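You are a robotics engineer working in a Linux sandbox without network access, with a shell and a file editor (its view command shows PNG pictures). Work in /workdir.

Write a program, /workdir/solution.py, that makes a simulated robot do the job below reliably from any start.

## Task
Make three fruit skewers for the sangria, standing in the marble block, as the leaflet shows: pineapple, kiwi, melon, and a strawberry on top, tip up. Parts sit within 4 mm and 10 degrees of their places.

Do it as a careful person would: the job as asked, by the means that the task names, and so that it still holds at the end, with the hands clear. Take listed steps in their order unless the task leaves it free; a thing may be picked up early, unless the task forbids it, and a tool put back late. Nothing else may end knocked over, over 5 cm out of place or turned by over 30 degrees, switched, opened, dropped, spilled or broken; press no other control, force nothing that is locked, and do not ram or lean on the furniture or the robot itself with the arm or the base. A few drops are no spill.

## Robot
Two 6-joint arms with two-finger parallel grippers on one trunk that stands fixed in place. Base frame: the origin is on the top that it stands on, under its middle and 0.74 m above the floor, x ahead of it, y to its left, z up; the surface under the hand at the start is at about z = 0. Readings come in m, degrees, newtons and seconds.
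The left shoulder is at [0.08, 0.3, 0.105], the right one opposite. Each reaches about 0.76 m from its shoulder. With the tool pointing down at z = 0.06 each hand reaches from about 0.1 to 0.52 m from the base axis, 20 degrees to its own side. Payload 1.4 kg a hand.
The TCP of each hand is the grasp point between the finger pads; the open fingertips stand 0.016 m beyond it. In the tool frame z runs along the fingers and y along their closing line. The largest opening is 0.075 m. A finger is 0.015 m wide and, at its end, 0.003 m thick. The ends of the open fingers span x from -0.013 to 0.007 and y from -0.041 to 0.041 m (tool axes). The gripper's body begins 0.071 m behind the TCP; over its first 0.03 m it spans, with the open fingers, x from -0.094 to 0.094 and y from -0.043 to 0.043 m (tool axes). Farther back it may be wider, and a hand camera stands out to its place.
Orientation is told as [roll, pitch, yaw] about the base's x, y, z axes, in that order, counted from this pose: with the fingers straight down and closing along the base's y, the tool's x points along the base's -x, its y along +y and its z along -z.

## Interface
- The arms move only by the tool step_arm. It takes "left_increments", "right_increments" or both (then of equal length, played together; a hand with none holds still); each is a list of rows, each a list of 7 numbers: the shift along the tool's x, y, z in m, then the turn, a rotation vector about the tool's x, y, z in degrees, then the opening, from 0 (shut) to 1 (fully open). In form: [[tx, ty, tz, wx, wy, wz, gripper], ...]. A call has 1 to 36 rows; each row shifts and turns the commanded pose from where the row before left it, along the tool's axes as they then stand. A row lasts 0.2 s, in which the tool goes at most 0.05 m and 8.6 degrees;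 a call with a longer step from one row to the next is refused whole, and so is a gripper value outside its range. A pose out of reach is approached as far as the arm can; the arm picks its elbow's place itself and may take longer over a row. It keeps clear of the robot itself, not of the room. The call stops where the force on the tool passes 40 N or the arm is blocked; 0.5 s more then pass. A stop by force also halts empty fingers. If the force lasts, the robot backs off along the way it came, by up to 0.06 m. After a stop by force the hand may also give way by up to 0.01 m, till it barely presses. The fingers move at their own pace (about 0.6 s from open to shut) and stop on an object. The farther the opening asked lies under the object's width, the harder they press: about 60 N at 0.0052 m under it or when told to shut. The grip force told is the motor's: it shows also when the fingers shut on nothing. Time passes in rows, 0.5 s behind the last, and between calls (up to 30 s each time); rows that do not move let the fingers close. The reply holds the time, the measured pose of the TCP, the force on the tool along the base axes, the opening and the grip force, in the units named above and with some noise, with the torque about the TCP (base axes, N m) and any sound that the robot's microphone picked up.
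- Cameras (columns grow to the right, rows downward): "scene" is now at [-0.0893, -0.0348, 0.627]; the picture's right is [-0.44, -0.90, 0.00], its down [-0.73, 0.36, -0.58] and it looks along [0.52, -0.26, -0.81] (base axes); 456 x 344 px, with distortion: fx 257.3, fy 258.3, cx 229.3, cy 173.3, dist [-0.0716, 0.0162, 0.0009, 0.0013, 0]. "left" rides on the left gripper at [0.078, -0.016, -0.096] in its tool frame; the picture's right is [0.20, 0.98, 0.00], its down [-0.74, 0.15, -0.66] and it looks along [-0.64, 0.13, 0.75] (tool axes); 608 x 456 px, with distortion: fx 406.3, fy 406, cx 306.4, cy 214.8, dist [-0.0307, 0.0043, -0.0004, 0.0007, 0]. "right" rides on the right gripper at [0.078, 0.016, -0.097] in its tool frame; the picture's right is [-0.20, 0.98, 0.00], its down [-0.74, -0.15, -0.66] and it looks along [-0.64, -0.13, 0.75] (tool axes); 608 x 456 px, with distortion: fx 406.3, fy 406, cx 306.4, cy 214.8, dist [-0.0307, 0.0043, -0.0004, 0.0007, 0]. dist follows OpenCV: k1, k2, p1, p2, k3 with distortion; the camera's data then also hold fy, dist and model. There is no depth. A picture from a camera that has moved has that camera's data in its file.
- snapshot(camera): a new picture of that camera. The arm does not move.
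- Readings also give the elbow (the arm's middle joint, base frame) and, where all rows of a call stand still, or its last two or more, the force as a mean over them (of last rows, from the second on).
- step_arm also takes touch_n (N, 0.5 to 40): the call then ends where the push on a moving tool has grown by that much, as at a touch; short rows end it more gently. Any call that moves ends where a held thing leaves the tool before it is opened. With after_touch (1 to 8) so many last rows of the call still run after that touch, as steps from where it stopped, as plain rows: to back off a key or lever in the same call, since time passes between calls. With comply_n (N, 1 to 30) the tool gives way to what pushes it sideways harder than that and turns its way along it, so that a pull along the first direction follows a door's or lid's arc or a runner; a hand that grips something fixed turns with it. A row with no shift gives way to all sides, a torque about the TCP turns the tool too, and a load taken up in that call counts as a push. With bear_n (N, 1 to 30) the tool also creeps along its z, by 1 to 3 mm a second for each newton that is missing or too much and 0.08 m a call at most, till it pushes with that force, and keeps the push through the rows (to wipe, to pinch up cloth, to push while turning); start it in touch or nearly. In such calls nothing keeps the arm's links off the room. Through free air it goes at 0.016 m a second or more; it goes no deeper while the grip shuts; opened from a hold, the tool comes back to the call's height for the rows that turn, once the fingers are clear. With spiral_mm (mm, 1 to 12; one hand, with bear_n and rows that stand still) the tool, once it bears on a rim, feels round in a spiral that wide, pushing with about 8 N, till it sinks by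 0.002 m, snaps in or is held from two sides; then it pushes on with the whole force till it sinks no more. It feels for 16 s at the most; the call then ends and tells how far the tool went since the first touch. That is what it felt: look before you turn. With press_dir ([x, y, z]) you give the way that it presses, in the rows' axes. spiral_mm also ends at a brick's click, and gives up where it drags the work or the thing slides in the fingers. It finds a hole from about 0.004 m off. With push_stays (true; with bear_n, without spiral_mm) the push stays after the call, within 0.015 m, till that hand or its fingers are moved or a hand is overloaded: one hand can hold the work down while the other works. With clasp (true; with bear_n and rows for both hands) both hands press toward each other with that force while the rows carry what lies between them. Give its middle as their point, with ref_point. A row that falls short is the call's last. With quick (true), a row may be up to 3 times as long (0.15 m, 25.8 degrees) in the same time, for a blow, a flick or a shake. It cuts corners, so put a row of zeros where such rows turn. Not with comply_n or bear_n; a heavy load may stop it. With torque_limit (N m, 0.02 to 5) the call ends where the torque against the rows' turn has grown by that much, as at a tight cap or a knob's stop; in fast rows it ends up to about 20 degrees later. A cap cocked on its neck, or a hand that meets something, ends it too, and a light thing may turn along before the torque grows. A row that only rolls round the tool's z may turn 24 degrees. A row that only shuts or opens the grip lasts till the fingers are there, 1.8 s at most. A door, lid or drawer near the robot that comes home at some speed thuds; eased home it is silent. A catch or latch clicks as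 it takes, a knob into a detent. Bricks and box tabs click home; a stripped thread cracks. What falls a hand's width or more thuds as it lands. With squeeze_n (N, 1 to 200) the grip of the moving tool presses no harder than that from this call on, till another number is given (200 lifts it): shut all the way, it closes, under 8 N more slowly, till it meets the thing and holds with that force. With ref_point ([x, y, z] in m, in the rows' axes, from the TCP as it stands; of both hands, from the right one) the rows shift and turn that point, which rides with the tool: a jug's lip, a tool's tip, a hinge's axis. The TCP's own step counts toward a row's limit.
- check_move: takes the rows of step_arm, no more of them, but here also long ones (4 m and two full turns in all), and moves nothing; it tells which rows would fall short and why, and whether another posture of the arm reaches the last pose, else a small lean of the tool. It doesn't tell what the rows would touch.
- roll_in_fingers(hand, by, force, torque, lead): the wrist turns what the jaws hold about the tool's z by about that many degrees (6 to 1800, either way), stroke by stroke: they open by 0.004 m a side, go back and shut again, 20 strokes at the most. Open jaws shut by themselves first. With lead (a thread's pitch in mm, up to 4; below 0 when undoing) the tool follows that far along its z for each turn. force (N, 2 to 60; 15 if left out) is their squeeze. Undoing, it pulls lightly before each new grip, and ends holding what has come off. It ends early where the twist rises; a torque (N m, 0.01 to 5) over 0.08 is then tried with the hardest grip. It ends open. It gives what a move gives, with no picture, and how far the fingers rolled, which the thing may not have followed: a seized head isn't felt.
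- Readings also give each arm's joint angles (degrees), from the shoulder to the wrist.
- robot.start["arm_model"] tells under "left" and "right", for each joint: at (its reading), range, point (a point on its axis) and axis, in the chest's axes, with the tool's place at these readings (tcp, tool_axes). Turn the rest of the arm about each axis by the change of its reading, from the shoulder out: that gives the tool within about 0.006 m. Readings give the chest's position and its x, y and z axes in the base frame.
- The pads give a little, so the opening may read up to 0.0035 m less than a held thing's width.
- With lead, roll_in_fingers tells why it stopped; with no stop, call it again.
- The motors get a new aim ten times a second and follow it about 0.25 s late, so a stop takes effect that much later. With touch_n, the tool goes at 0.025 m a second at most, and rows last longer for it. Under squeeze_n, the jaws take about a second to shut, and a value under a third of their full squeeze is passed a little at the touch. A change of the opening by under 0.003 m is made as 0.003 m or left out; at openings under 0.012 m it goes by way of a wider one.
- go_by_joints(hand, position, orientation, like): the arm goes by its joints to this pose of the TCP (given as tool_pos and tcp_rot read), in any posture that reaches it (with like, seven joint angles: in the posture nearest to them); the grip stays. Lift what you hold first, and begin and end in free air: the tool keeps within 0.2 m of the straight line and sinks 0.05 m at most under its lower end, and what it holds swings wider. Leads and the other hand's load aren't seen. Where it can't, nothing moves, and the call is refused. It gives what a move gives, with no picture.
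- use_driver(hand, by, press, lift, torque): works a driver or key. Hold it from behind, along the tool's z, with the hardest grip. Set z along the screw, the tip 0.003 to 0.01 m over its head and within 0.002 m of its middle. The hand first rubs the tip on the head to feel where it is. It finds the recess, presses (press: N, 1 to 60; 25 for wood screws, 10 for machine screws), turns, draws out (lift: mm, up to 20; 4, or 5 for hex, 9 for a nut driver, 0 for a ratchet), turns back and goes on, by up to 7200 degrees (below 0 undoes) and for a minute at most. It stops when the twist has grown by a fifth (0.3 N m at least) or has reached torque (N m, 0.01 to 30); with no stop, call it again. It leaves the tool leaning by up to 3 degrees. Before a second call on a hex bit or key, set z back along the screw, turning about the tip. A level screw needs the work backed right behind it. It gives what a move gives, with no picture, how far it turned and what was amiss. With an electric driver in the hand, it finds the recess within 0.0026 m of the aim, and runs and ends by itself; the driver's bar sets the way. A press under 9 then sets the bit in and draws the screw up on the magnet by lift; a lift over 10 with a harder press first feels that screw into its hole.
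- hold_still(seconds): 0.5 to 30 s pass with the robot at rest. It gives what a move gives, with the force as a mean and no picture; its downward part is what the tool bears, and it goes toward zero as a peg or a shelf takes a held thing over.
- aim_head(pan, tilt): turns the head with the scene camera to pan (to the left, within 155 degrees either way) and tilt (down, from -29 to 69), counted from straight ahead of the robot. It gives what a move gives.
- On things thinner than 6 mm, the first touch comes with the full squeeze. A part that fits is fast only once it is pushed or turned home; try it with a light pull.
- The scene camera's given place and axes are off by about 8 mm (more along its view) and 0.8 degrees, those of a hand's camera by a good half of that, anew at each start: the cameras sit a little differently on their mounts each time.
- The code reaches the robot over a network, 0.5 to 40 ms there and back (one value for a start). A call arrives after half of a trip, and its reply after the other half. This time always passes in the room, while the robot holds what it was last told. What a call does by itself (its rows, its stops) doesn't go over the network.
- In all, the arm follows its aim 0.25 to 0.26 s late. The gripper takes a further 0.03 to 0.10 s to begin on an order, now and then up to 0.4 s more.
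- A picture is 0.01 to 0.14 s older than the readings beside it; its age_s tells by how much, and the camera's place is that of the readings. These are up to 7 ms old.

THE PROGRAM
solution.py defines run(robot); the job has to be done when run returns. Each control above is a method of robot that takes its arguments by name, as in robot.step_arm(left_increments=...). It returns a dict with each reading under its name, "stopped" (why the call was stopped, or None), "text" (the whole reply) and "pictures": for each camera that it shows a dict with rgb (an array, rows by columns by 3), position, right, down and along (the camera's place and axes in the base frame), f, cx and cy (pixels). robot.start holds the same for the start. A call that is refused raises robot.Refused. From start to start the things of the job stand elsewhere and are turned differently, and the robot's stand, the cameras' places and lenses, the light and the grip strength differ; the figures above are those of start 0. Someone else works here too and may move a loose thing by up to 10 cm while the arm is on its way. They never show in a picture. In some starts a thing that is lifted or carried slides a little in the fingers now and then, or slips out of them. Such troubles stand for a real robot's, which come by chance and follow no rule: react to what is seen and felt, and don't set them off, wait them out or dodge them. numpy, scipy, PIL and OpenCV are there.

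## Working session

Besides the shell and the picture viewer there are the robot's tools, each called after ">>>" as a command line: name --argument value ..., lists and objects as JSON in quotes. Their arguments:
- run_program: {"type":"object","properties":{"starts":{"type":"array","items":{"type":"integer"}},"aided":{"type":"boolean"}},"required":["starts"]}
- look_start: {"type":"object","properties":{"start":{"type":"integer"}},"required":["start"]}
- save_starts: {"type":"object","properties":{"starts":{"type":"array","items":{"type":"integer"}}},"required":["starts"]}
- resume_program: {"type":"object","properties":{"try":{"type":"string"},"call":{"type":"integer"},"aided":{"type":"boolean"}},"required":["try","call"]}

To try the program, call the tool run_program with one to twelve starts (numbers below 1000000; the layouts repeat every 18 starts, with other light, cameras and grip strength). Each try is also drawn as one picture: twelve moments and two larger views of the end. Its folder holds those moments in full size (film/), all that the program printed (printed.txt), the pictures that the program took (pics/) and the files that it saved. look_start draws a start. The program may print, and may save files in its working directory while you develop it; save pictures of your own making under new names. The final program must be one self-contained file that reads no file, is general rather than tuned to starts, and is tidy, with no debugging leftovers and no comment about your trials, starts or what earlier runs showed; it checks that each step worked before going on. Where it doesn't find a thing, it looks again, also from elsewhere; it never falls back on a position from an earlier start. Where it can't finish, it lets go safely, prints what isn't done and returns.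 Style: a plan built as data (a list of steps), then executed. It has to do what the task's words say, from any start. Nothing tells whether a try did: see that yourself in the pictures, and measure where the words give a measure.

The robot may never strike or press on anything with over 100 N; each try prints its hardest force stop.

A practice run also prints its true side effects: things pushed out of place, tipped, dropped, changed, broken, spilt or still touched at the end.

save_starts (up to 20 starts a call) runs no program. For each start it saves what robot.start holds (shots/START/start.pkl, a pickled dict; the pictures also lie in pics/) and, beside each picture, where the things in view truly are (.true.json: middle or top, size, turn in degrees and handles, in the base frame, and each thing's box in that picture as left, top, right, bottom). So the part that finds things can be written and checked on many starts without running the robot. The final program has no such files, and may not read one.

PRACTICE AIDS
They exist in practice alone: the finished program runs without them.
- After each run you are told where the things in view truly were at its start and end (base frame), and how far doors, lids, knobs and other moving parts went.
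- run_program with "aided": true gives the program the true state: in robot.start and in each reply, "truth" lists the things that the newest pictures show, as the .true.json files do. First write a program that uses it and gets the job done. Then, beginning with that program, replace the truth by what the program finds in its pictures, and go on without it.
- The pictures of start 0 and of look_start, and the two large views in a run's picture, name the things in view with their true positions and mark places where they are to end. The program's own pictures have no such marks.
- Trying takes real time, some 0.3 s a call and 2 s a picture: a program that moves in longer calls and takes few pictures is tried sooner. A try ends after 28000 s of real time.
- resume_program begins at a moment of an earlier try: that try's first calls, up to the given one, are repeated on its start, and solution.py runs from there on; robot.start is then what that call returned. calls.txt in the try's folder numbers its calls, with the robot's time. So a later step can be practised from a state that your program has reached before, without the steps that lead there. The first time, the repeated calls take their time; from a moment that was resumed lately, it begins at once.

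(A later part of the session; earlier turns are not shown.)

```bash
cd /workdir && cat dev/src/30_vision.py dev/src/35_topview.py
```

```text
# ---------------------------------------------------------------- vision

# Hue, its tolerance (degrees), and the saturations between which a pixel begins to count.
PAINTS = {'pineapple': (-77, 11, 0.50, 0.9), 'kiwi': (-104, 15, 0.12, 0.4),
          'melon': (-48, 12, 0.58, 0.85), 'strawberry': (-8, 20, 0.25, 0.7), 'plate': (130, 25, 0.1, 0.25)}
GREY, TABLE = np.array([0.03, -0.04]), np.array([0.26, -0.42])

Outline = namedtuple('Outline', 'pixels normals flow whole')
Fit = namedtuple('Fit', 'pose information share edges paint')


def lookup(image, pixels):
    """Bilinear samples of an image at an (m, n, 2) array of pixels."""
    return cv2.remap(image, pixels.astype(np.float32), None, cv2.INTER_LINEAR)


def blur(image, sigma):
    return cv2.GaussianBlur(image, (0, 0), sigma)


def camera_pose(data):
    return rigid(square_up([data['right'], data['down'], data['along']]), data['position'])


class Lens:
    """What a camera, whose frame is eye, would see."""

    def __init__(self, data, eye):
        self.eye, self.dist = eye, np.array(data.get('dist', np.zeros(5)), float)
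        self.focal = np.array([data['f'], data.get('fy', data['f'])], float)
        self.middle = np.array([data['cx'], data['cy']], float)
        self.size = np.array(np.shape(data['rgb'])[1::-1])

    def project(self, points):
        """Pixels of points given in the camera's axes."""
        flat = points[..., :2] / points[..., 2:].clip(1e-3)
        x, y = flat[..., 0], flat[..., 1]
        k1, k2, p1, p2, k3 = self.dist
        rr = (x * x + y * y).clip(max=3)
        radial = 1 + rr * (k1 + rr * (k2 + rr * k3))
        bent = np.stack([x * radial + 2 * p1 * x * y + p2 * (rr + 2 * x * x),
                         y * radial + 2 * p2 * x * y + p1 * (rr + 2 * y * y)], -1)
        return bent * self.focal + self.middle

    def inside(self, pixels, border=4):
        return ((pixels > border) & (pixels < self.size - 1 - border)).all(-1)

    def outline(self, shape, place, blockers, spacing=3.0):
        """The visible outline of a shape at a place, and how its pixels flow when the shape moves."""
        view = inverse(self.eye.pose) @ place
        points, tangents = [np.zeros((0, 3))], [np.zeros((0, 3))]
        for cloud in shape.drawn:
            seen = carry(view, cloud)
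            if seen[:, 2].min() < 0.02:
                continue
            flat = seen[:, :2] / seen[:, 2:] * self.focal
            a = cv2.convexHull(flat.astype(np.float32), returnPoints=False).ravel()
            b = np.roll(a, -1)
            ends = np.r_[0, np.cumsum(norm(flat[b] - flat[a], axis=1))]
            step = np.clip(spacing, ends[-1] / 300, ends[-1] / 12)
            along = np.arange(step / 2, ends[-1], step)
            k = np.searchsorted(ends, along) - 1
            t, a, b = (along - ends[k]) / np.diff(ends)[k], a[k], b[k]
            t = t * seen[a, 2] / (t * seen[a, 2] + (1 - t) * seen[b, 2])
            tangents.append(cloud[b] - cloud[a])
            points.append(cloud[a] + t[:, None] * tangents[-1])
        points, tangents = np.vstack(points), np.vstack(tangents)
        pixels = self.project(carry(view, points))
        shown, eye = self.inside(pixels), inverse(view)[:3, 3]
        for solid in shape.solids:
            shown[shown] = ~solid.hides(eye, points[shown], -0.3 * MM)
        for solid, where in blockers:
            relative = inverse(where) @ place
            shown[shown] = ~solid.hides(carry(relative, eye), carry(relative, points[shown]), 0.7 * MM)
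        whole, points, pixels = len(points), points[shown], pixels[shown]
        nudged = self.project(carry(view, points[:, None] + 1e-5 * np.eye(3)))
        slide = np.swapaxes(nudged - pixels[:, None], 1, 2) / 1e-5
        along = np.einsum('nij,nj->ni', slide, tangents[shown])
        normals = along[:, ::-1] * (1, -1) / norm(along, axis=1, keepdims=True)
        flow = np.concatenate([slide, np.cross(points[:, None], slide)], 2)
        flow[..., 5] *= not shape.round
        return Outline(pixels, normals, flow, whole)

    def blockers(self, shape, place, things):
        """The solids of other things that may stand between the camera and the shape."""
        eye, hull = self.eye.pose[:3, 3], np.vstack([solid.points for solid in shape.solids])
        middle = (hull.min(0) + hull.max(0)) / 2
        ray, reach = carry(place, middle) - eye, norm(hull - middle, axis=1).max() + 0.02
        found = []
        for thing in things:
            where = thing.pose
            for solid in thing.shape.solids:
                offset = carry(where, solid.centre) - eye
                nearest = ray * np.clip(offset @ ray / (ray @ ray), 0, 1)
                if norm(offset - nearest) < solid.radius + reach and solid.distance(carry(inverse(where), eye)) > MM:
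                    found.append((solid, where))
        return found


class Picture(Lens):
    """What a camera saw."""

    def __init__(self, data, eye):
        super().__init__(data, eye)
        self.rgb = blur(np.asarray(data['rgb'], np.float32), 0.7)
        self.light = self.rgb.mean(2)
        logs = np.log(self.rgb + 8)
        self.chroma = logs[..., ::2] - logs[..., 1:2] - GREY.astype(np.float32)
        self.colour = (2 * self.rgb - self.light[..., None]) / np.float32(np.sqrt(3))
        dx, dy = (cv2.Sobel(self.colour, cv2.CV_32F, *order, scale=1 / 8) for order in ((1, 0), (0, 1)))
        doubled = np.stack([(dx * dx - dy * dy).sum(2), 2 * (dx * dy).sum(2)], -1)
        self.grain = doubled / (norm(doubled, axis=2) + (0.04 * (self.light + 30)) ** 2)[..., None]
        self.maps = {}

    def paint(self, name):
        """How much each pixel (0 to 1) has the colour of the named shape."""
        if name not in self.maps:
            self.maps[name] = np.zeros_like(self.light)
            if name in PAINTS:
                hue, width, pale, full = PAINTS[name]
                off = wrap(heading(self.chroma) - hue * DEG) / (width * DEG)
                strength = ((norm(self.chroma, axis=2) - pale) / (full - pale)).clip(0, 1)
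                self.maps[name] = (np.exp(-off ** 4 / 4) * strength).astype(np.float32)
        return self.maps[name]

    def search(self, shape, outline, cov, random):
        """The likeliest change of pose within cov, by annealing a swarm over edge and colour maps."""
        values, vectors = np.linalg.eigh(cov)
        root = vectors * np.sqrt(values.clip(0))
        pixels, normals, flow = (part[::1 + len(outline.pixels) // 110] for part in outline[:3])
        flow = flow @ root
        across = np.einsum('ni,nij->nj', normals, flow)
        stiffness = across.T @ across / len(across)
        reach = float(np.sqrt(np.trace(stiffness)))
        if reach < 0.8:
            return np.zeros(6)
        doubled = np.stack([normals[:, 0] ** 2 - normals[:, 1] ** 2, 2 * normals[:, 0] * normals[:, 1]], 1)
        swarm = random.normal(0, 1.4, (int(np.clip(150 * reach, 300, 3000)), 6))
        for level in [4] * (reach > 14) + [2] * (reach > 5) + [1, 1, 0.5]:
            if (shape.name, level) not in self.maps:
                layers = np.dstack([self.grain, self.paint(shape.name)]).astype(np.float32)
                self.maps[shape.name, level] = blur(layers, level)
            layers = self.maps[shape.name, level]
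            at = pixels + (swarm @ flow.reshape(-1, 6).T).reshape(len(swarm), -1, 2)
            score = (lookup(layers, at)[..., :2] * doubled).sum(2).mean(1)
            if shape.name in PAINTS:
                score += (lookup(layers, at - 3 * normals) - lookup(layers, at + 3 * normals))[..., 2].mean(1)
            best = swarm[np.argsort(0.004 * (swarm ** 2).sum(1) - score)[:40]]
            stride = np.linalg.cholesky(np.linalg.inv(stiffness / level ** 2 + 3 * np.eye(6)))
            swarm = np.vstack([best, np.repeat(best, 20, 0) + random.normal(size=(800, 6)) @ stride.T])
        return root @ best[0]

    def edges(self, outline, reach):
        """Offset of the nearest clear edge along each normal, and whether there is one."""
        steps = np.arange(-reach - 1, reach + 1.01, 0.5)
        at = outline.pixels[:, None] + steps[:, None] * outline.normals[:, None]
        profile = lookup(self.colour, at)
        slope = norm(profile[:, 2:] - profile[:, :-2], axis=2)
        left, peak, right = slope[:, :-2], slope[:, 1:-1], slope[:, 2:]
        floor = 0.018 * (lookup(self.light, at)[:, 2:-2] + 30)
        nx, ny = outline.normals.T[..., None]
        grain = lookup(self.grain, at[:, 2:-2])
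        square = grain[..., 0] * (nx * nx - ny * ny) + grain[..., 1] * 2 * nx * ny > 0.5 * norm(grain, axis=2)
        worth = np.sqrt(peak) * np.exp(-(steps[2:-2] / reach) ** 2)
        worth *= (peak >= left) & (peak >= right) & (peak > floor) & square
        pick = np.arange(len(worth)), worth.argmax(1)
        bend = np.minimum(left - 2 * peak + right, -1e-6)[pick]
        return steps[2:-2][pick[1]] + 0.25 * ((left - right)[pick] / bend).clip(-1, 1), worth[pick] > 0

    def fit(self, shape, guess, cov, things, random):
        """Where the shape is near the guess, with the information that its edges give; None if it is hidden."""
        blockers = self.blockers(shape, guess, things)
        outline = self.outline(shape, guess, blockers)
        if len(outline.pixels) < 14:
            return None
        moved = self.search(shape, outline, cov, random)
        prior = np.diag([0] * 6 + [1 / 0.35 ** 2, 1 / 0.15 ** 2, 1 / 0.15 ** 2])
        prior[:6, :6] = np.linalg.inv(cov + np.diag(spread(0.02, 0.02, 0.02, 0.02, 0.02, 0.02) ** 2))
        state = np.r_[moved, 0, 0, 0]
        for reach in (4, 3, 2.5):
            linear = state[:6].copy()
            place = guess @ pose(linear[:3], linear[3:])
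            outline = self.outline(shape, place, blockers)
            if len(outline.pixels) < 14:
                return None
            offsets, found = self.edges(outline, reach)
            rows = np.c_[np.einsum('ni,nij->nj', outline.normals, outline.flow), np.ones(len(found)), outline.normals]
            offsets = offsets + rows[:, :6] @ linear
            for tolerance in (reach / 2, 1.0, 0.7, 0.6):
                weight = found / (1 + ((offsets - rows @ state) / tolerance) ** 2) / 0.7 ** 2
                data, pull = rows.T * weight @ rows, rows.T * weight @ offsets
                state = np.linalg.solve(data + prior, pull)
        matched = found & (abs(offsets - rows @ state) < 1)
        unbias = data[:6, 6:] @ np.linalg.inv(data[6:, 6:] + prior[6:, 6:])
        information, pull = data[:6, :6] - unbias @ data[6:, :6], pull[:6] - unbias @ pull[6:]
        error = np.linalg.solve(information + 1e-3 * prior[:6, :6], pull + 1e-3 * prior[:6, :6] @ state[:6])
        core = outline.pixels - 3 * outline.normals
        paint = lookup(self.paint(shape.name), core[None]).mean() if shape.name in PAINTS else 1.0
        return Fit(guess @ pose(state[:3], state[3:6]), (information, error), matched.mean(), matched.sum(), paint)


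class TopView:
    """A picture laid flat on the table, for finding things of unknown place; balls hide parts of it."""

    CELL = 5 * MM

    def __init__(self, picture, height, balls=()):
        self.picture, eye = picture, picture.eye.pose
        x, y = np.meshgrid(np.arange(-0.05, 0.66, self.CELL), np.arange(-0.85, 0.85, self.CELL), indexing='ij')
        self.points = np.stack([x, y, np.full_like(x, height)], -1)
        seen = carry(inverse(eye), self.points)
        rays, self.pixels = seen / norm(seen, axis=2, keepdims=True), picture.project(seen)
        self.valid = picture.inside(self.pixels, 0) & (rays[..., 2] > 0.5)
        for *centre, radius in balls:
            centre = carry(inverse(eye), centre)
            self.valid &= rays @ centre < np.sqrt(max(centre @ centre - radius ** 2, 0))

    def layer(self, image):
        return lookup(image.astype(np.float32), self.pixels) * self.valid

    def peaks(self, score, least, apart):
        """Cells of the local maxima, best first."""
        size = 2 * int(apart / self.CELL) + 1
        cells = np.argwhere((score >= cv2.dilate(score, np.ones((size, size)))) & (score > least) & self.valid)
        return sorted(map(tuple, cells), key=lambda cell: -score[cell])

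    def fruit(self, shape):
        """(score, point) of the blobs that have the fruit's colour and size; those on a plate score higher."""
        paint = self.layer(self.picture.paint(shape.name))
        score = blur(paint, 7 * MM / self.CELL) - 1.3 * blur(paint, 24 * MM / self.CELL)
        plate = blur(self.layer(self.picture.paint('plate')), 24 * MM / self.CELL)
        return [(score[cell] + plate[cell], self.points[cell]) for cell in self.peaks(score, 0.06, 0.025)]

    def stands(self, shape):
        """(score, pose) of the colourless bars that have the block's or the holder's size and shade."""
        picture = self.picture
        wood = self.layer(norm(picture.chroma - (TABLE - GREY), axis=2) < 0.2)
        shade = self.layer(picture.light)
        shade /= np.median(shade[wood > 0.9]) if wood.max() > 0.9 else 128
        grey = ((0.36 - self.layer(norm(picture.chroma, axis=2))) / 0.16).clip(0, 1) * self.valid
        body = grey * ((shade - 0.7) / 0.25 if shape is BLOCK else (0.85 - shade) / 0.3).clip(0, 1)
        half = shape.solids[0].points.max(0)[:2]
        grid = np.stack(np.meshgrid(*[np.arange(-30, 31) * self.CELL] * 2, indexing='ij'), -1)
        yaws, scores = np.arange(0, 180, 6) * DEG, []
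        for yaw in yaws:
            beyond = (abs(grid @ pose(turn=yaw * UP)[:2, :2]) - half).max(2)
            inner, outer = (mask / mask.sum() for mask in (beyond < 0, (beyond > 0.012) & (beyond < 0.032)))
            scores.append(cv2.filter2D(body, -1, inner - 0.7 * outer) + 0.3 * cv2.filter2D(wood, -1, outer - inner))
        best, turn = np.max(scores, 0), yaws[np.argmax(scores, 0)]
        return [(best[cell], pose(self.points[cell] * (1, 1, 0), turn[cell] * UP))
                for cell in self.peaks(best, 0.3, 0.06)]
```

```bash
cd /workdir && cat dev/src/40_arm.py dev/src/50_space.py
```

```text
# ---------------------------------------------------------------- arms

JOINTS = [0, 1, 3, 4, 5, 6]
DEAD_BAND = np.array([0.28, 0.30, 0.54, 0.32, 0.40, 0.35]) * DEG
SLACK = 0.12 * DEG
FULL_OPENING = 75 * MM
LINK_RADIUS = 0.04
PARKED = np.radians([-128, 22, 57, 72, 90, 0])


def chain(steps, angles):
    """Frames of the six links and the tool, for joint angles (..., 6)."""
    spin = np.zeros(angles.shape + (4, 4)) + np.eye(4)
    spin[..., 0, 0] = spin[..., 1, 1] = np.cos(angles)
    spin[..., 1, 0] = np.sin(angles)
    spin[..., 0, 1] = -spin[..., 1, 0]
    frames = np.zeros(angles.shape[:-1] + (7, 4, 4))
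    frames[..., :6, :, :] = steps[:6] @ spin
    frames[..., 6, :, :] = steps[6]
    for i in range(1, 7):
        frames[..., i, :, :] = frames[..., i - 1, :, :] @ frames[..., i, :, :]
    return frames


def joint_jacobian(frames, point=None):
    """Shift of a point (the TCP if none is given) and turn of the tool, per joint angle."""
    point = frames[..., 6:, :3, 3] if point is None else point
    axes = frames[..., :6, :3, 2]
    return np.swapaxes(np.concatenate([np.cross(axes, point - frames[..., :6, :3, 3]), axes], -1), -1, -2)


def gap(T, goal):
    """Shift and turn from pose(s) T to the goal, in the room's axes."""
    turn = rotation_vector(goal[..., :3, :3] @ np.swapaxes(T[..., :3, :3], -1, -2))
    return np.concatenate([goal[..., :3, 3] - T[..., :3, 3], turn], -1)


def link_centres(frames):
    """Centres of the balls that stand for an arm's links, from the shoulder to the wrist."""
    joints, share = frames[..., :3, 3], np.linspace(0, 1, 8)[:, None]
    links = [joints[..., k:k + 1, :] * (1 - share) + joints[..., k + 1:k + 2, :] * share for k in (1, 2)]
    return np.concatenate(links + [joints[..., 4:6, :]], -2)


class Kinematics:
    """One arm as its readings describe it (nominal), and as the belief corrects it."""

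    def __init__(self, belief, start, side):
        self.belief, self.side = belief, side
        model = start['arm_model'][side]
        chest = rigid(square_up(start['chest axes']), start['chest position'])
        self.zero = np.radians(model['at'])[JOINTS]
        self.low, self.high = np.radians(model['range'])[JOINTS].T
        homes = [rigid(Rotation.align_vectors([model['axis'][j]], [UP])[0].as_matrix(), model['point'][j])
                 for j in JOINTS]
        homes = chest @ np.array(homes + [rigid(square_up(model['tool_axes']), model['tcp'])])
        self.steps = inverse(np.vstack([[np.eye(4)], homes[:-1]])) @ homes
        self.shoulder, self.sense = homes[0, :3, 3], np.sign(homes[0, 2, 2])
        column = [(0, 0, z, 0.05) for z in (0.02, 0.06)] + [(0, y, -0.04, 0.06) for y in (-0.08, -0.045, 0.045, 0.08)]
        self.base = np.array(column) + (*self.shoulder[:2], 0, 0)
        self.links = [Frame(belief, self.steps[0], spread(3, 3, 2.2, 0.7, 0.7, 1.5))]
        self.links += [Frame(belief, step, spread(0, 0, 0, 0.15, 0.15, offset))
                       for step, offset in zip(self.steps[1:], (1.2, 1.2, 2.5, 1.5, 2.8))]
        errors = [((0, 0, 0, 0.5, 0.3, 0), (0, 0.05, 0.05, 0.2, 0.3, 0.3)),
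                  ((-0.12, -0.02, -0.01, -0.02, -0.05, -0.03), (0.06, 0.04, 0.04, 0.04, 0.05, 0.05)),
                  ((0,) * 6, (0, 0.02, 0.02, 0.06, 0.1, 0.05)), ((0,) * 6, (0.04,) * 6)]
        self.errors = [Unknown(belief, np.radians(mean), np.radians(sigma)) for mean, sigma in errors]
        self.flex, self.play, self.droop, self.jitter = self.errors
        self.slack, self.q = np.zeros(6), self.angles(start)
        mount = inverse(self.nominal(self.q)) @ camera_pose(start['pictures'][side])
        self.eye = Frame(belief, mount, spread(3, 3, 4, 0.4, 0.4, 0.4), self)

    def nominal(self, q):
        return chain(self.steps, q - self.zero)[..., 6, :, :]

    def angles(self, reply):
        """Joint angles, made finer with the tool's read pose."""
        q = np.radians(reply[self.side + '_joint angles'])[JOINTS]
        turned = Rotation.from_euler('xyz', reply[self.side + '_tcp_rot'], degrees=True).as_matrix()
        read = rigid(turned @ pointing(0, 0), reply[self.side + '_tool_pos'])
        frames, weight = chain(self.steps, q - self.zero), 1 / spread(0.1, 0.1, 0.1, 0.04, 0.04, 0.04)
        rows = np.vstack([joint_jacobian(frames) * weight[:, None], np.eye(6) / (0.035 * DEG)])
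        return q + np.linalg.lstsq(rows, np.r_[gap(frames[6], read) * weight, np.zeros(6)], rcond=None)[0]

    def causes(self, q):
        """What each joint's error grows with: gravity's torque, the last motion, the side it hangs on."""
        frames = chain(self.steps, q - self.zero)
        axes, points = frames[..., :6, :2, 2], frames[..., :6, :2, 3]
        hand = (frames[..., 6, :2, :] @ (-0.04, 0, -0.09, 1))[..., None, :]
        centres = np.concatenate([points[..., :1, :], (points[..., 1:3, :] + points[..., 2:4, :]) / 2,
                                  points[..., 4:, :], hand], -2)
        weights = np.triu(np.tile([0, 1.3, 1.0, 0.45, 0.35, 0.6], (6, 1))) * 9.81
        lever = weights @ centres - weights.sum(1)[:, None] * points
        torque = lever[..., 0] * axes[..., 1] - lever[..., 1] * axes[..., 0]
        return torque, self.slack, np.tanh(torque / 0.05), 1.0

    def frames(self, q):
        """True frames of the links and the tool at the readings q."""
        slip = sum(error.value * cause for error, cause in zip(self.errors, self.causes(q)))
        return chain(np.array([link.value for link in self.links] + [self.steps[6]]), q + slip - self.zero)

    def tool(self, q):
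        return self.frames(q)[..., 6, :, :]

    @property
    def pose(self):
        return self.tool(self.q)

    @property
    def balls(self):
        return np.vstack([self.base, np.pad(link_centres(self.frames(self.q)), ((0, 0), (0, 1)), constant_values=LINK_RADIUS)])

    def twists(self):
        frames, out = self.frames(self.q), np.zeros((6, len(self.belief.cov)))
        for link, before in zip(self.links, [np.eye(4), *frames]):
            out[:, link.slot] = adjoint(before @ link.value)
        turning = joint_jacobian(frames, np.zeros(3))
        for error, cause in zip(self.errors, self.causes(self.q)):
            out[:, error.slot] = turning * cause
        return out

    def solve(self, goals, seed=None):
        """Readings that put the tool at the goals, and how far (rad) they stay inside the joints' ranges."""
        if seed is None:
            seed = np.zeros(goals.shape[:-2] + (6,)) + np.radians([0, 20, 85, 50, 90, 0])
            seed[..., 0] = self.sense * heading(goals[..., :3, 3] - 0.06 * goals[..., :3, 2] - self.shoulder)
        shape, weight = goals.shape[:-2], np.array([1, 1, 1, 0.2, 0.2, 0.2])
        q, goals = (seed + np.zeros(shape + (6,))).reshape(-1, 6), goals.reshape(-1, 4, 4)
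        missed, busy = np.ones(len(q)), np.ones(len(q), bool)
        for count in range(24):
            frames = self.frames(q[busy])
            error = gap(frames[:, 6], goals[busy]) * weight
            rows = np.swapaxes(joint_jacobian(frames), 1, 2) * weight
            step = np.linalg.solve(rows @ np.swapaxes(rows, 1, 2) + 1e-5 * np.eye(6), rows @ error[..., None])[..., 0]
            q[busy] = np.clip(q[busy] + step / (abs(step).max(1, keepdims=True) / 0.5).clip(1), self.low, self.high)
            before, missed[busy] = missed.copy(), norm(error, axis=1)
            busy &= (missed > 2e-5) & ((count < 7) | (missed < 0.95 * before))
            if not busy.any():
                break
        room = np.where(missed < 2e-4, np.minimum(q - self.low, self.high - q).min(1), -1)
        return q.reshape(shape + (6,)), room.reshape(shape)

    def bearing(self, tool, point):
        """Yaw of a tool pose, counted from the way from the shoulder to a point, and its tilt."""
        return wrap(heading(tool[:3, 1]) - np.pi / 2 - heading(point - self.shoulder)), np.arcsin(-tool[2, 0])

    def passed(self, q):
        """Note that the joints went to q; their slack follows."""
        self.slack, self.q = np.clip(self.slack + (q - self.q) / SLACK, -1, 1), q
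        self.jitter.value = np.zeros(6)
        self.jitter.forget()


class Arm(Kinematics):
    """Moves one arm. A joint stops a dead band short of its command, so commands lead by that much."""

    def __init__(self, robot, belief, side):
        super().__init__(belief, robot.start, side)
        self.robot, self.command, self.grip = robot, self.q, 1.0
        self.hand = Thing(belief, None, np.eye(4), spread(0.3, 0.3, 0.3, 0.2, 0.2, 0.2), self)
        self.lens = Lens(robot.start['pictures'][side], self.eye)
        self.load, self.calibrated, self.anchored = None, False, False
        self.note(robot.start)

    def note(self, reply):
        self.passed(self.angles(reply))
        self.opening = reply[self.side + '_opening']
        self.hand.shape = hand_shape(round(self.opening / MM, 1))

    def anchor(self):
        """Rows count from the commanded pose; make that known by sending the arm to where it is."""
        if self.anchored:
            return
        here, self.command = self.nominal(self.q), self.q
        angles = Rotation.from_matrix(here[:3, :3] @ pointing(0, 0)).as_euler('xyz', degrees=True)
        try:
            self.note(self.robot.go_by_joints(hand=self.side, position=here[:3, 3].tolist(), orientation=angles.tolist(),
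                                              like=np.degrees(np.insert(self.q, 2, 0)).tolist()))
        except self.robot.Refused:
            pass
        self.anchored = True

    def step(self, rows, **options):
        rows = np.c_[rows[:, :3], rows[:, 3:] / DEG, np.full(len(rows), self.grip)]
        reply = self.robot.step_arm(**{self.side + '_increments': rows.tolist()}, **options)
        self.note(reply)
        if reply['stopped'] or 'out of reach' in reply['text']:
            self.anchored = False
            raise Trouble(f'the {self.side} arm was stopped: {reply["stopped"] or "out of reach"}')
        if self.load and self.grip == 0 and self.opening < self.held_opening / 2:
            raise Trouble(f'the {self.load.shape.name} slipped out of the fingers')

    def send(self, commands):
        for first in range(0, len(commands), 36):
            part = commands[first:first + 36]
            poses = self.nominal(np.vstack([self.command, part]))
            self.command = part[-1]
            self.step(change(poses[:-1], poses[1:]))

    def sample(self, path, spacing, eased=False):
        """Points along straight joint-space legs, so spaced that no part of the hand moves farther between two."""
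        fine = np.vstack([np.linspace(a, b, 2 + int(abs(b - a).max() / 0.1))[1:] for a, b in zip(path, path[1:])])
        fine = np.vstack([path[0], fine])
        poses = self.nominal(fine)
        steps = change(poses[:-1], poses[1:])
        sizes = np.max([norm(steps[:, :3], axis=1), 0.3 * norm(steps[:, 3:], axis=1),
                        0.2 * abs(np.diff(fine, axis=0)).max(1)], 0)
        ends = np.r_[0, np.cumsum(sizes + 1e-9)]
        share = np.linspace(0, 1, 2 + int(ends[-1] / spacing * (1.35 if eased else 1)))
        along = ends[-1] * (0.3 * share + 0.7 * share ** 2 * (3 - 2 * share) if eased else share)
        return np.stack([np.interp(along, ends, joint) for joint in fine.T], 1), along

    def follow(self, legs, stride=0.033):
        """Move through legs (lists of readings), and all but rest at the end of each."""
        self.anchor()
        commands, command, last = [], self.q, self.q
        for leg in legs:
            for q in self.sample([self.q, *leg], stride, eased=True)[0][1:]:
                moves = abs(q - last) > 0.08 * DEG
                command = np.where(moves, q + DEAD_BAND * np.sign(q - last), command)
                last = np.where(moves, q, last)
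                commands.append(command)
                self.passed(q)
            commands.append(command)
        self.send(np.array(commands))

    def straight(self, goal):
        """Readings along the straight line of the tool to the goal."""
        start = self.pose
        step = change(start, goal)
        count = 2 + int(max(norm(step[:3]) / 0.006, norm(step[3:]) / 0.03))
        share = np.linspace(0, 1, count)[1:, None]
        path, room = self.solve(start @ pose(share * step[:3], share * step[3:]), self.q)
        if room.min() < 0.2 * DEG:
            raise NoWay(f'the {self.side} arm cannot follow a straight line there')
        return path

    def turn_joints(self, turns):
        """Turn the joints named by non-zero entries; the others are told to stay where they are."""
        self.anchor()
        way = np.sign(turns)
        backlash = self.play.value * (way - self.slack) * abs(way)
        self.send((self.q + turns - backlash + DEAD_BAND * way)[None])

    def settle(self, goal, point, tolerance, free=UP):
        """Bring a point of the tool to where it is at the goal, with few joints; errors along free count less."""
        weight = np.diag([1, 1, 1, 0.012, 0.012, 0.012])
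        weight[:3, :3] -= 0.7 * np.outer(free, free)
        for _ in range(12):
            frames = self.frames(self.q)
            error = weight @ gap(frames[6] @ pose(point), goal @ pose(point))
            if norm(error[:3]) < tolerance:
                break
            rows = weight @ joint_jacobian(frames, carry(frames[6], point))
            scatter, choices = (norm(rows, axis=0) * 0.12 * DEG) ** 2, []
            for used in map(np.array, list(product((0, 1), repeat=6))[1:]):
                part = rows * used
                turns = np.linalg.solve(part.T @ part + 2e-5 * np.eye(6), part.T @ error) * used
                choices.append((((rows @ turns - error) ** 2).sum() + scatter @ used + 2e-5 * turns @ turns, turns))
            turns = min(choices, key=lambda choice: choice[0])[1]
            self.turn_joints(turns / max(1, abs(turns).max() / (2 * DEG)))

    def open(self, width):
        self.grip = min(width / FULL_OPENING, 1.0)
        self.step(np.zeros((1, 6)))

    def shut(self, force):
        self.grip = 0.0
        self.step(np.zeros((1, 6)), squeeze_n=force)

    def hold(self, thing, height, sigma):
        """Note that the fingers have shut on a thing; they centre the point at this height of its axis."""
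        place = inverse(self.hand.pose) @ thing.pose
        place[1, 3] -= carry(place, height * UP)[1]
        thing.put(place, sigma, self.hand)
        self.load, self.held_opening = thing, self.opening


# ---------------------------------------------------------------- clearances and routes

HAND_BACK = [Solid(box((-80, 35), (-36, 36), (-101, -150))), Solid(box((-115, 35), (-36, 36), (-135, -200))),
             Solid(box((-10, 80), (-16, 16), (-104, -122)))]
CAMERA = box((-19, 19), (-17, 17), (-30, 3))
POLE = np.array([(-0.25 * z, 0, z, 0.045) for z in np.arange(0, 0.5, 0.035)])
LEAFLET_LEAN = 28 * DEG


class Space:
    """The room for one arm, with its fingers at an opening and the balls of a load (tool axes) between them.

    Clearances have three columns: from things, from the table, and of the hand's camera from its own arm.
    """

    def __init__(self, arm, obstacles, wall, opening, load=np.zeros((0, 4))):
        self.arm, self.obstacles, self.wall, self.load = arm, obstacles, wall, load
        self.solids = hand_shape(round(opening / MM)).solids + HAND_BACK + [Solid(carry(arm.eye.value, CAMERA))]
        self.corners = np.vstack([solid.points for solid in self.solids])
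        self.margin = np.array([0.018, 0.04, 0.004] if arm.calibrated else [0.035, 0.06, 0.004])

    def clearance(self, q):
        frames, balls = self.arm.frames(q), np.vstack([self.obstacles, self.arm.base])
        tool, links = frames[:, 6], link_centres(frames)
        local = carry(inverse(tool), balls[:, :3])
        close = norm(local - (-0.02, 0, -0.08), axis=2) < 0.22
        points, gaps = local[close], np.full(close.shape, 0.2)
        gaps[close] = np.min([solid.distance(points) for solid in self.solids]
                             + [(cdist(points, self.load[:, :3]) - self.load[:, 3]).min(1, initial=0.2)], 0)
        link_gaps = cdist(links.reshape(-1, 3), self.obstacles[:, :3]) - self.obstacles[:, 3] - LINK_RADIUS
        outer = np.concatenate([carry(tool, self.corners), carry(tool, self.load[:, :3]) - self.load[:, 3:] * UP], 1)
        wall_gaps = (self.wall - outer[..., 0]) * np.cos(LEAFLET_LEAN) + outer[..., 2] * np.sin(LEAFLET_LEAN)
        things = np.min([(gaps - balls[:, 3]).min(1), link_gaps.reshape(len(q), -1).min(1), wall_gaps.min(1)], 0)
        camera = carry(tool, carry(self.arm.eye.value, [(0, 0, -0.013)]))
        return np.c_[things, outer[..., 2].min(1) - PLATE_FLOOR, norm(links[:, :8] - camera, axis=2).min(1) - 0.08]

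    def rate(self, poses, least):
        """Readings for each row of tool poses and its cost: infinite if it is out of reach or less clear than least."""
        q, room = self.arm.solve(poses)
        room, clear = room.min(1), np.full((len(q), 3), -1.0)
        reached = room > 1.2 * DEG
        if reached.any():
            clear[reached] = self.clearance(q[reached].reshape(-1, 6)).reshape(reached.sum(), -1, 3).min(1)
        cost = (1 - np.c_[room, clear[:, ::2]] / (12 * DEG, 0.03, 0.02)).clip(0) ** 2 @ (2, 3, 2)
        cost += 0.5 * (q[:, -1, 4] - np.pi / 2) ** 2 + 0.3 * q[:, -1, 5] ** 2
        return q, np.where((clear > (least, MM, 0)).all(1), cost, np.inf)

    def route(self, goal, random):
        """Corners of a short path to the goal that keeps the margin, or near its ends as much as they allow."""
        arm, ends = self.arm, np.array([self.arm.q, goal])
        end_poses, end_gaps = arm.tool(ends), self.clearance(ends) - 1.5 * MM

        def free_part(a, b):
            """How far the straight way from a to b is free, and whether that is all of it."""
            q = arm.sample([a, b], 0.008)[0]
            tools = arm.tool(q)
            apart = np.stack([norm(change(end, tools) * (1, 1, 1, 0.1, 0.1, 0.1), axis=1) for end in end_poses], 1)
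            needed = np.minimum((end_gaps + (apart[..., None] - (0.025, 0, 0.025)).clip(0) * (0.2, 0.4, 0.2)).min(1), margin)
            count = (self.clearance(q) >= needed).all(1).cumprod().sum()
            return q[:count], count == len(q)

        def shortened(path):
            if len(path) == 1:
                return []
            skip = next(k for k in range(len(path) - 1, 0, -1) if k == 1 or free_part(path[0], path[k])[1])
            return [path[skip]] + shortened(path[skip:])

        trees = [[[end]] for end in ends]
        for attempt in range(300):
            side, margin = attempt % 2, self.margin * (np.interp(attempt, (30, 130), (1, 0.45)), 1, 1)
            branch = trees[side][random.integers(len(trees[side]))]
            if attempt:
                shift = random.normal((0, 0, 1, 0, 0, 0), (0.5, 0.5, 0.4, 1.5, 1.5, 3)) * random.uniform(0.03, 0.1)
                rows = joint_jacobian(arm.frames(branch[-1]))
                target = branch[-1] + np.linalg.solve(rows.T @ rows + 1e-3 * np.eye(6), rows.T @ shift)
                steps = free_part(branch[-1], target.clip(arm.low + DEG, arm.high - DEG))[0]
                if len(steps) < 3:
                    continue
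                branch = branch + [steps[-1]]
                trees[side].append(branch)
            others = trees[1 - side]
            for other in [others[-1], min(others, key=lambda other: norm(other[-1] - branch[-1]))][:len(others)]:
                if free_part(branch[-1], other[-1])[1]:
                    return shortened((branch + other[::-1])[::1 - 2 * side])
        raise NoWay(f'no free way for the {arm.side} arm')
```

```bash
cd /workdir && cat dev/src/60_scene.py
```

```text
# ---------------------------------------------------------------- the scene

ON_TABLE, IN_SLOT = spread(12, 12, 0.2, 0.05, 0.05, 4), spread(1.5, 1.5, 0.7, 4.5, 4.5, 0)
ON_PLATE, IN_HAND = spread(8, 8, 0.8, 0.7, 0.7, 15), spread(3, 1, 3, 5, 7, 5)
IN_HOLE, ON_SKEWER = spread(0.5, 0.5, 0.7, 1.5, 1.5, 0), spread(1.2, 1.2, 1.5, 3, 3, 12)
LEAST_SHARE = {'hand': 0.6, 'block': 0.7, 'holder': 0.5, 'skewer': 0.55}
CALIBRATION_VIEWS = [(0, 10, 0.32), (45, 20, 0.3), (80, 0, 0.28), (0, 35, 0.27), (-45, 25, 0.3), (-80, 5, 0.28)]


class Scene:
    """What is known of the things on the table, and the moves that serve to look at them."""

    def __init__(self, robot):
        self.robot, self.belief, self.random = robot, Belief(), np.random.default_rng(1)
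        self.arms = [Arm(robot, self.belief, side) for side in ('right', 'left')]
        self.head = Frame(self.belief, np.eye(4), np.zeros(6))
        self.head_eye = Frame(self.belief, np.eye(4), spread(6, 6, 9, 0.7, 0.7, 0.7), self.head)
        self.outlooks = cycle([(0, 0), (30, 0), (-30, 0), (0, 12), (60, 0), (-55, 8)])
        self.block = self.holder = None
        self.loose, self.stacks, self.hints, self.wall = [], [[] for _ in HOLES], [], 1.0

    def things(self):
        return [thing for thing in [self.block, self.holder, *self.loose, *sum(self.stacks, [])] if thing]

    def spare(self, shape):
        return [thing for thing in self.loose if thing.shape is shape]

    # ---- moving

    def space(self, arm, opening=None, load=None, without=()):
        """The room for an arm as it is, or as it would be with another opening or load (shape, place in the tool)."""
        other = self.arms[arm is self.arms[0]]
        obstacles = np.vstack([POLE, other.base] + [thing.balls for thing in self.things() if thing not in without])
        if not load and arm.load and arm.load not in without:
            load = arm.load.shape, arm.load.value
        balls = np.c_[carry(load[1], load[0].balls[:, :3]), load[0].balls[:, 3]] if load else np.zeros((0, 4))
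        return Space(arm, obstacles, self.wall, opening or arm.opening, balls)

    def go(self, arm, q):
        """Take a free way to the readings q; the other arm gets out of the way first."""
        if q is not PARKED:
            self.park(self.arms[arm is self.arms[0]])
        arm.follow([[corner] for corner in self.space(arm).route(q, self.random)])

    def park(self, arm):
        if abs(arm.q - PARKED).max() > 5 * DEG:
            self.go(arm, PARKED)

    def go_best(self, arm, goals, costs):
        """Go to the cheapest of the goals to which there is a way, and tell which that was."""
        for index in np.argsort(costs)[:4]:
            if np.isfinite(costs[index]):
                try:
                    self.go(arm, goals[index])
                    return index
                except NoWay:
                    continue
        raise NoWay(f'the {arm.side} arm cannot get there')

    def draw_back(self, arm):
        """Lift the hand a little and pull it toward its shoulder, away from whatever it may be near."""
        goal = arm.pose
        outward = (goal[:3, 3] - arm.shoulder) * (1, 1, 0)
        goal[:3, 3] -= outward * max(0, 1 - 0.25 / norm(outward))
        goal[2, 3] = 0.15
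        arm.follow([arm.straight(goal)])

    def withdraw(self, arm):
        """Take the open fingers straight off what stands between them, by the way that has the most room."""
        tool = arm.pose
        ways = [tool[:3, :3] @ (np.sin(angle), 0, -np.cos(angle)) for angle in np.arange(-45, 91, 15) * DEG]
        poses = np.array([pose(np.outer((0.015, 0.03, 0.045), way)) @ tool for way in ways])
        space = self.space(arm)
        q, costs = space.rate(poses, min(3 * MM, space.clearance(arm.q[None])[0, 0] - MM))
        if np.isfinite(costs).any():
            arm.follow([q[(costs - 100 * space.clearance(q[:, 2])[:, 0]).argmin()]], 0.015)

    def view(self, arm, wanted, point, yaw=0.0, tilt=20 * DEG, distance=0.28):
        """Point the hand's camera at a point, as nearly from the wished side as there is room for."""
        wish, latitude = np.array([yaw, tilt, distance, 0, 0]), np.array([0.5, 0.3, 0.06, 0.025, 0.03])
        strays = self.random.normal(size=(700, 5)) * np.linspace(0.1, 2.5, 700)[:, None]
        views = (wish + strays * latitude).clip((-2, -0.4, 0.17, -0.06, -0.015), (2, 1.0, 0.42, 0.06, 0.1))
        turns, lens = pointing(heading(point - arm.shoulder) + views[:, 0], views[:, 1]), arm.eye.value[:3, 3]
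        rays = np.c_[np.zeros(len(views)), views[:, 3:]] + (0.06 if arm.load else 0.035) * UP - lens
        aims = lens + views[:, 2:3] * rays / norm(rays, axis=1, keepdims=True)
        space = self.space(arm)
        q, costs = space.rate(rigid(turns, point - np.einsum('nij,nj->ni', turns, aims))[:, None], space.margin[0])
        costs = 0.5 * costs + (((views - wish) / latitude) ** 2).sum(1)
        best = np.argsort(costs)[:np.isfinite(costs).sum()]
        best = best[::1 + len(best) // 80][:24]
        hidden = [sum((1 - self.in_sight(arm, q[index, 0], thing)) ** 2 for thing in wanted) for index in best]
        self.go_best(arm, q[best, 0], costs[best] + 10 * np.array(hidden))

    # ---- looking

    def besides(self, thing):
        everything = [other for arm in self.arms for other in (arm.hand, arm.load) if other] + self.things()
        return [other for other in everything if other is not thing]

    def in_sight(self, arm, q, thing):
        """The share of a thing's outline that the hand's camera would see at the readings q."""
        here, arm.q = arm.q, q
        outline = arm.lens.outline(thing.shape, thing.pose, arm.lens.blockers(thing.shape, thing.pose, self.besides(thing)), 9)
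        arm.q = here
        return len(outline.pixels) / max(outline.whole, 1)

    def measure(self, picture, thing, doubting=True):
        """Find a thing in a picture and learn from it; doubting allows that it has shifted. None if it is out of sight."""
        others, jacobian = self.besides(thing), thing.seen_from(picture.eye)
        for doubt in [np.zeros(6), 0.3 * thing.sigma, thing.sigma][:3 if doubting else 1]:
            cov = jacobian @ self.belief.cov @ jacobian.T + np.diag(doubt ** 2)
            floor = np.diag(np.repeat([0.2 * MM, 0.2 * MM / max(thing.shape.height, thing.shape.width)], 3) ** 2)
            fit = picture.fit(thing.shape, thing.pose, 2 * (cov + floor), others, self.random)
            if fit is None:
                return None
            information, error = fit.information
            information = np.linalg.solve(np.eye(6) + information @ floor, information)
            surprise = error @ np.linalg.solve(np.eye(6) + information @ cov, information @ error)
            self.trace(thing, fit, surprise, doubt)
            if fit.share > LEAST_SHARE.get(thing.shape.name, 0.65) and fit.paint > 0.25 and surprise < 22:
                thing.loosen(doubt)
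                self.belief.update(jacobian, information, error)
                return True
        return False

    def trace(self, *_):
        pass

    def snapshot(self, camera, eye):
        data = self.robot.snapshot(camera=camera)['pictures'][camera]
        if eye is self.head_eye:
            self.head.value = camera_pose(data)
        return Picture(data, eye)

    def look(self, arm, *wanted):
        """Take a picture with a hand's camera and measure what it shows; tells which wanted things it does not."""
        picture = self.picture = self.snapshot(arm.side, arm.eye)
        if not arm.calibrated:
            self.measure(picture, arm.hand, False)
        order = sorted({arm.load or self.block, self.block, *wanted}, key=lambda thing: (thing is not arm.load, -thing.shape.balls[:, :3].max(), thing.slot.start))
        found = {thing: self.measure(picture, thing, thing in wanted) for thing in order}
        back = inverse(arm.eye.pose)
        middles = {thing: carry(back, thing.point(thing.shape.height / 2)) for thing in self.things()}
        shown = [thing for thing, at in middles.items() if thing not in found and picture.inside(picture.project(at))]
        for thing in sorted(shown, key=lambda thing: norm(middles[thing]))[:4]:
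            self.measure(picture, thing, False)
        return [thing for thing in wanted if found[thing] is False or thing is wanted[0] and not found[thing]]

    def see(self, arm, *wanted):
        missing = self.look(arm, *wanted)
        if missing:
            raise Unseen(missing[0])

    def inspect(self, arm, wanted, point, yaw=0.0, tilt=20 * DEG, distance=0.28):
        """See things round a point; if need be, from other sides too."""
        for aside in (0, 35, -35):
            self.view(arm, wanted, point, yaw + aside * DEG, tilt, distance)
            missing = self.look(arm, *wanted)
            if not missing:
                return
        raise Unseen(missing[0])

    def unsure(self, arm, thing):
        jacobian = thing.seen_from(arm.eye)[:3]
        return np.trace(jacobian @ self.belief.cov @ jacobian.T) > (6 * MM) ** 2

    def calibrate(self, arm):
        """Learn an arm's errors from views of the block."""
        for yaw, tilt, distance in [] if arm.calibrated else CALIBRATION_VIEWS:
            self.inspect(arm, [self.block], self.block.point(BLOCK.height), yaw * DEG, tilt * DEG, distance)
        arm.calibrated = True

    def nearest_arm(self, point):
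        return min(self.arms, key=lambda arm: max(norm((point - arm.shoulder)[:2]), 0.45) - 0.08 * arm.calibrated
                   + 0.01 * norm(point - arm.shoulder))

    # ---- finding

    def locate(self, picture, shape, known):
        """The block or the holder as the head's camera shows it, or None."""
        robot = np.vstack([POLE] + [arm.balls for arm in self.arms])
        best, found = 1.35, None
        for score, guess in TopView(picture, 0.7 * shape.height, robot).stands(shape)[:4]:
            fit = picture.fit(shape, guess, np.diag(spread(10, 10, 3, 1, 1, 5) ** 2), [], self.random)
            apart = norm(guess[:2, 3] - self.block.pose[:2, 3]) if shape is HOLDER else 0
            worth = score + fit.share - 1.5 * max(0, apart - 0.3) if fit else 0
            if worth > best:
                best, found = worth, fit.pose
        if found is None:
            return None
        before = heading(known.pose[:3, 0]) if known else 0
        place = pose(found[:3, 3] * (1, 1, 0), (before + wrap(heading(found[:3, 0]) - before, np.pi)) * UP)
        if not known:
            known = Thing(self.belief, shape, place, ON_TABLE)
        elif norm(change(known.pose, place) / ON_TABLE.clip(0.01)) > 1:
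            known.put(place, ON_TABLE)
        return known

    def survey(self):
        """Find the block and the holder with the head's camera, and note what looks like fruit."""
        for arm in self.arms:
            self.park(arm)
        block = holder = None
        for _ in range(6):
            pan, tilt = np.add(self.robot.start['head pan, tilt'], next(self.outlooks)).tolist()
            self.robot.aim_head(pan=pan, tilt=min(tilt, 68))
            picture = self.snapshot('scene', self.head_eye)
            top = TopView(picture, 0.02)
            self.hints += [(score, shape, point) for shape in FRUITS for score, point in top.fruit(shape)]
            block = block or self.locate(picture, BLOCK, self.block)
            self.block = block or self.block
            holder = holder or block and self.locate(picture, HOLDER, self.holder)
            self.holder = holder or self.holder
            if block and holder:
                self.wall = max(thing.pose[0, 3] for thing in self.things()) + 0.03
                return
        raise Trouble(f'the {"holder" if block else "block"} is nowhere to be seen')

    def discover(self, picture):
        """Take up the fruit that a picture shows and that is not known yet."""
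        top = TopView(picture, 0.018)
        for shape in FRUITS:
            for _, point in top.fruit(shape):
                known = [thing.pose[:3, 3] for thing in self.loose]
                if norm(point - picture.eye.pose[:3, 3]) > 0.45 or known and cdist([point], known).min() < 0.03:
                    continue
                guesses = [pose((*point[:2], PLATE_FLOOR), yaw * DEG * UP) for yaw in ([0] if shape.round else [0, 30, 60])]
                fits = [picture.fit(shape, guess, np.diag(ON_PLATE ** 2), self.things(), self.random) for guess in guesses]
                fit = max(filter(None, fits), key=lambda fit: fit.share, default=None)
                if fit and fit.share > 0.75 and fit.paint > 0.35 and fit.edges > 25:
                    place = pose((*fit.pose[:2, 3], PLATE_FLOOR), heading(fit.pose[:3, 0]) * UP)
                    self.loose.append(Thing(self.belief, shape, place, ON_PLATE))
                    if not self.measure(picture, self.loose[-1]):
                        self.loose.pop()
        self.wall = max(thing.pose[0, 3] for thing in self.things()) + 0.03

    def gather(self, shape, count):
        """Look wherever a fruit of this kind may be, until so many loose ones are known."""
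        for _ in range(10):
            known = [thing.pose[:3, 3] for thing in self.things()]
            self.hints = [hint for hint in self.hints if cdist([hint[2]], known).min() > 0.04 and hint[2][0] < self.wall + 0.12]
            if len(self.spare(shape)) >= count:
                return
            hints = [(score + 0.5 * (kind is shape), *point) for score, kind, point in self.hints if kind is shape or score > 0.6]
            if not hints:
                self.survey()
                continue
            point = np.array(max(hints)[1:])
            self.hints = [hint for hint in self.hints if norm(hint[2] - point) > 0.04]
            arm = self.nearest_arm(point)
            self.calibrate(arm)
            try:
                self.view(arm, [], point, distance=0.3)
            except NoWay:
                continue
            self.look(arm)
            self.discover(self.picture)
```

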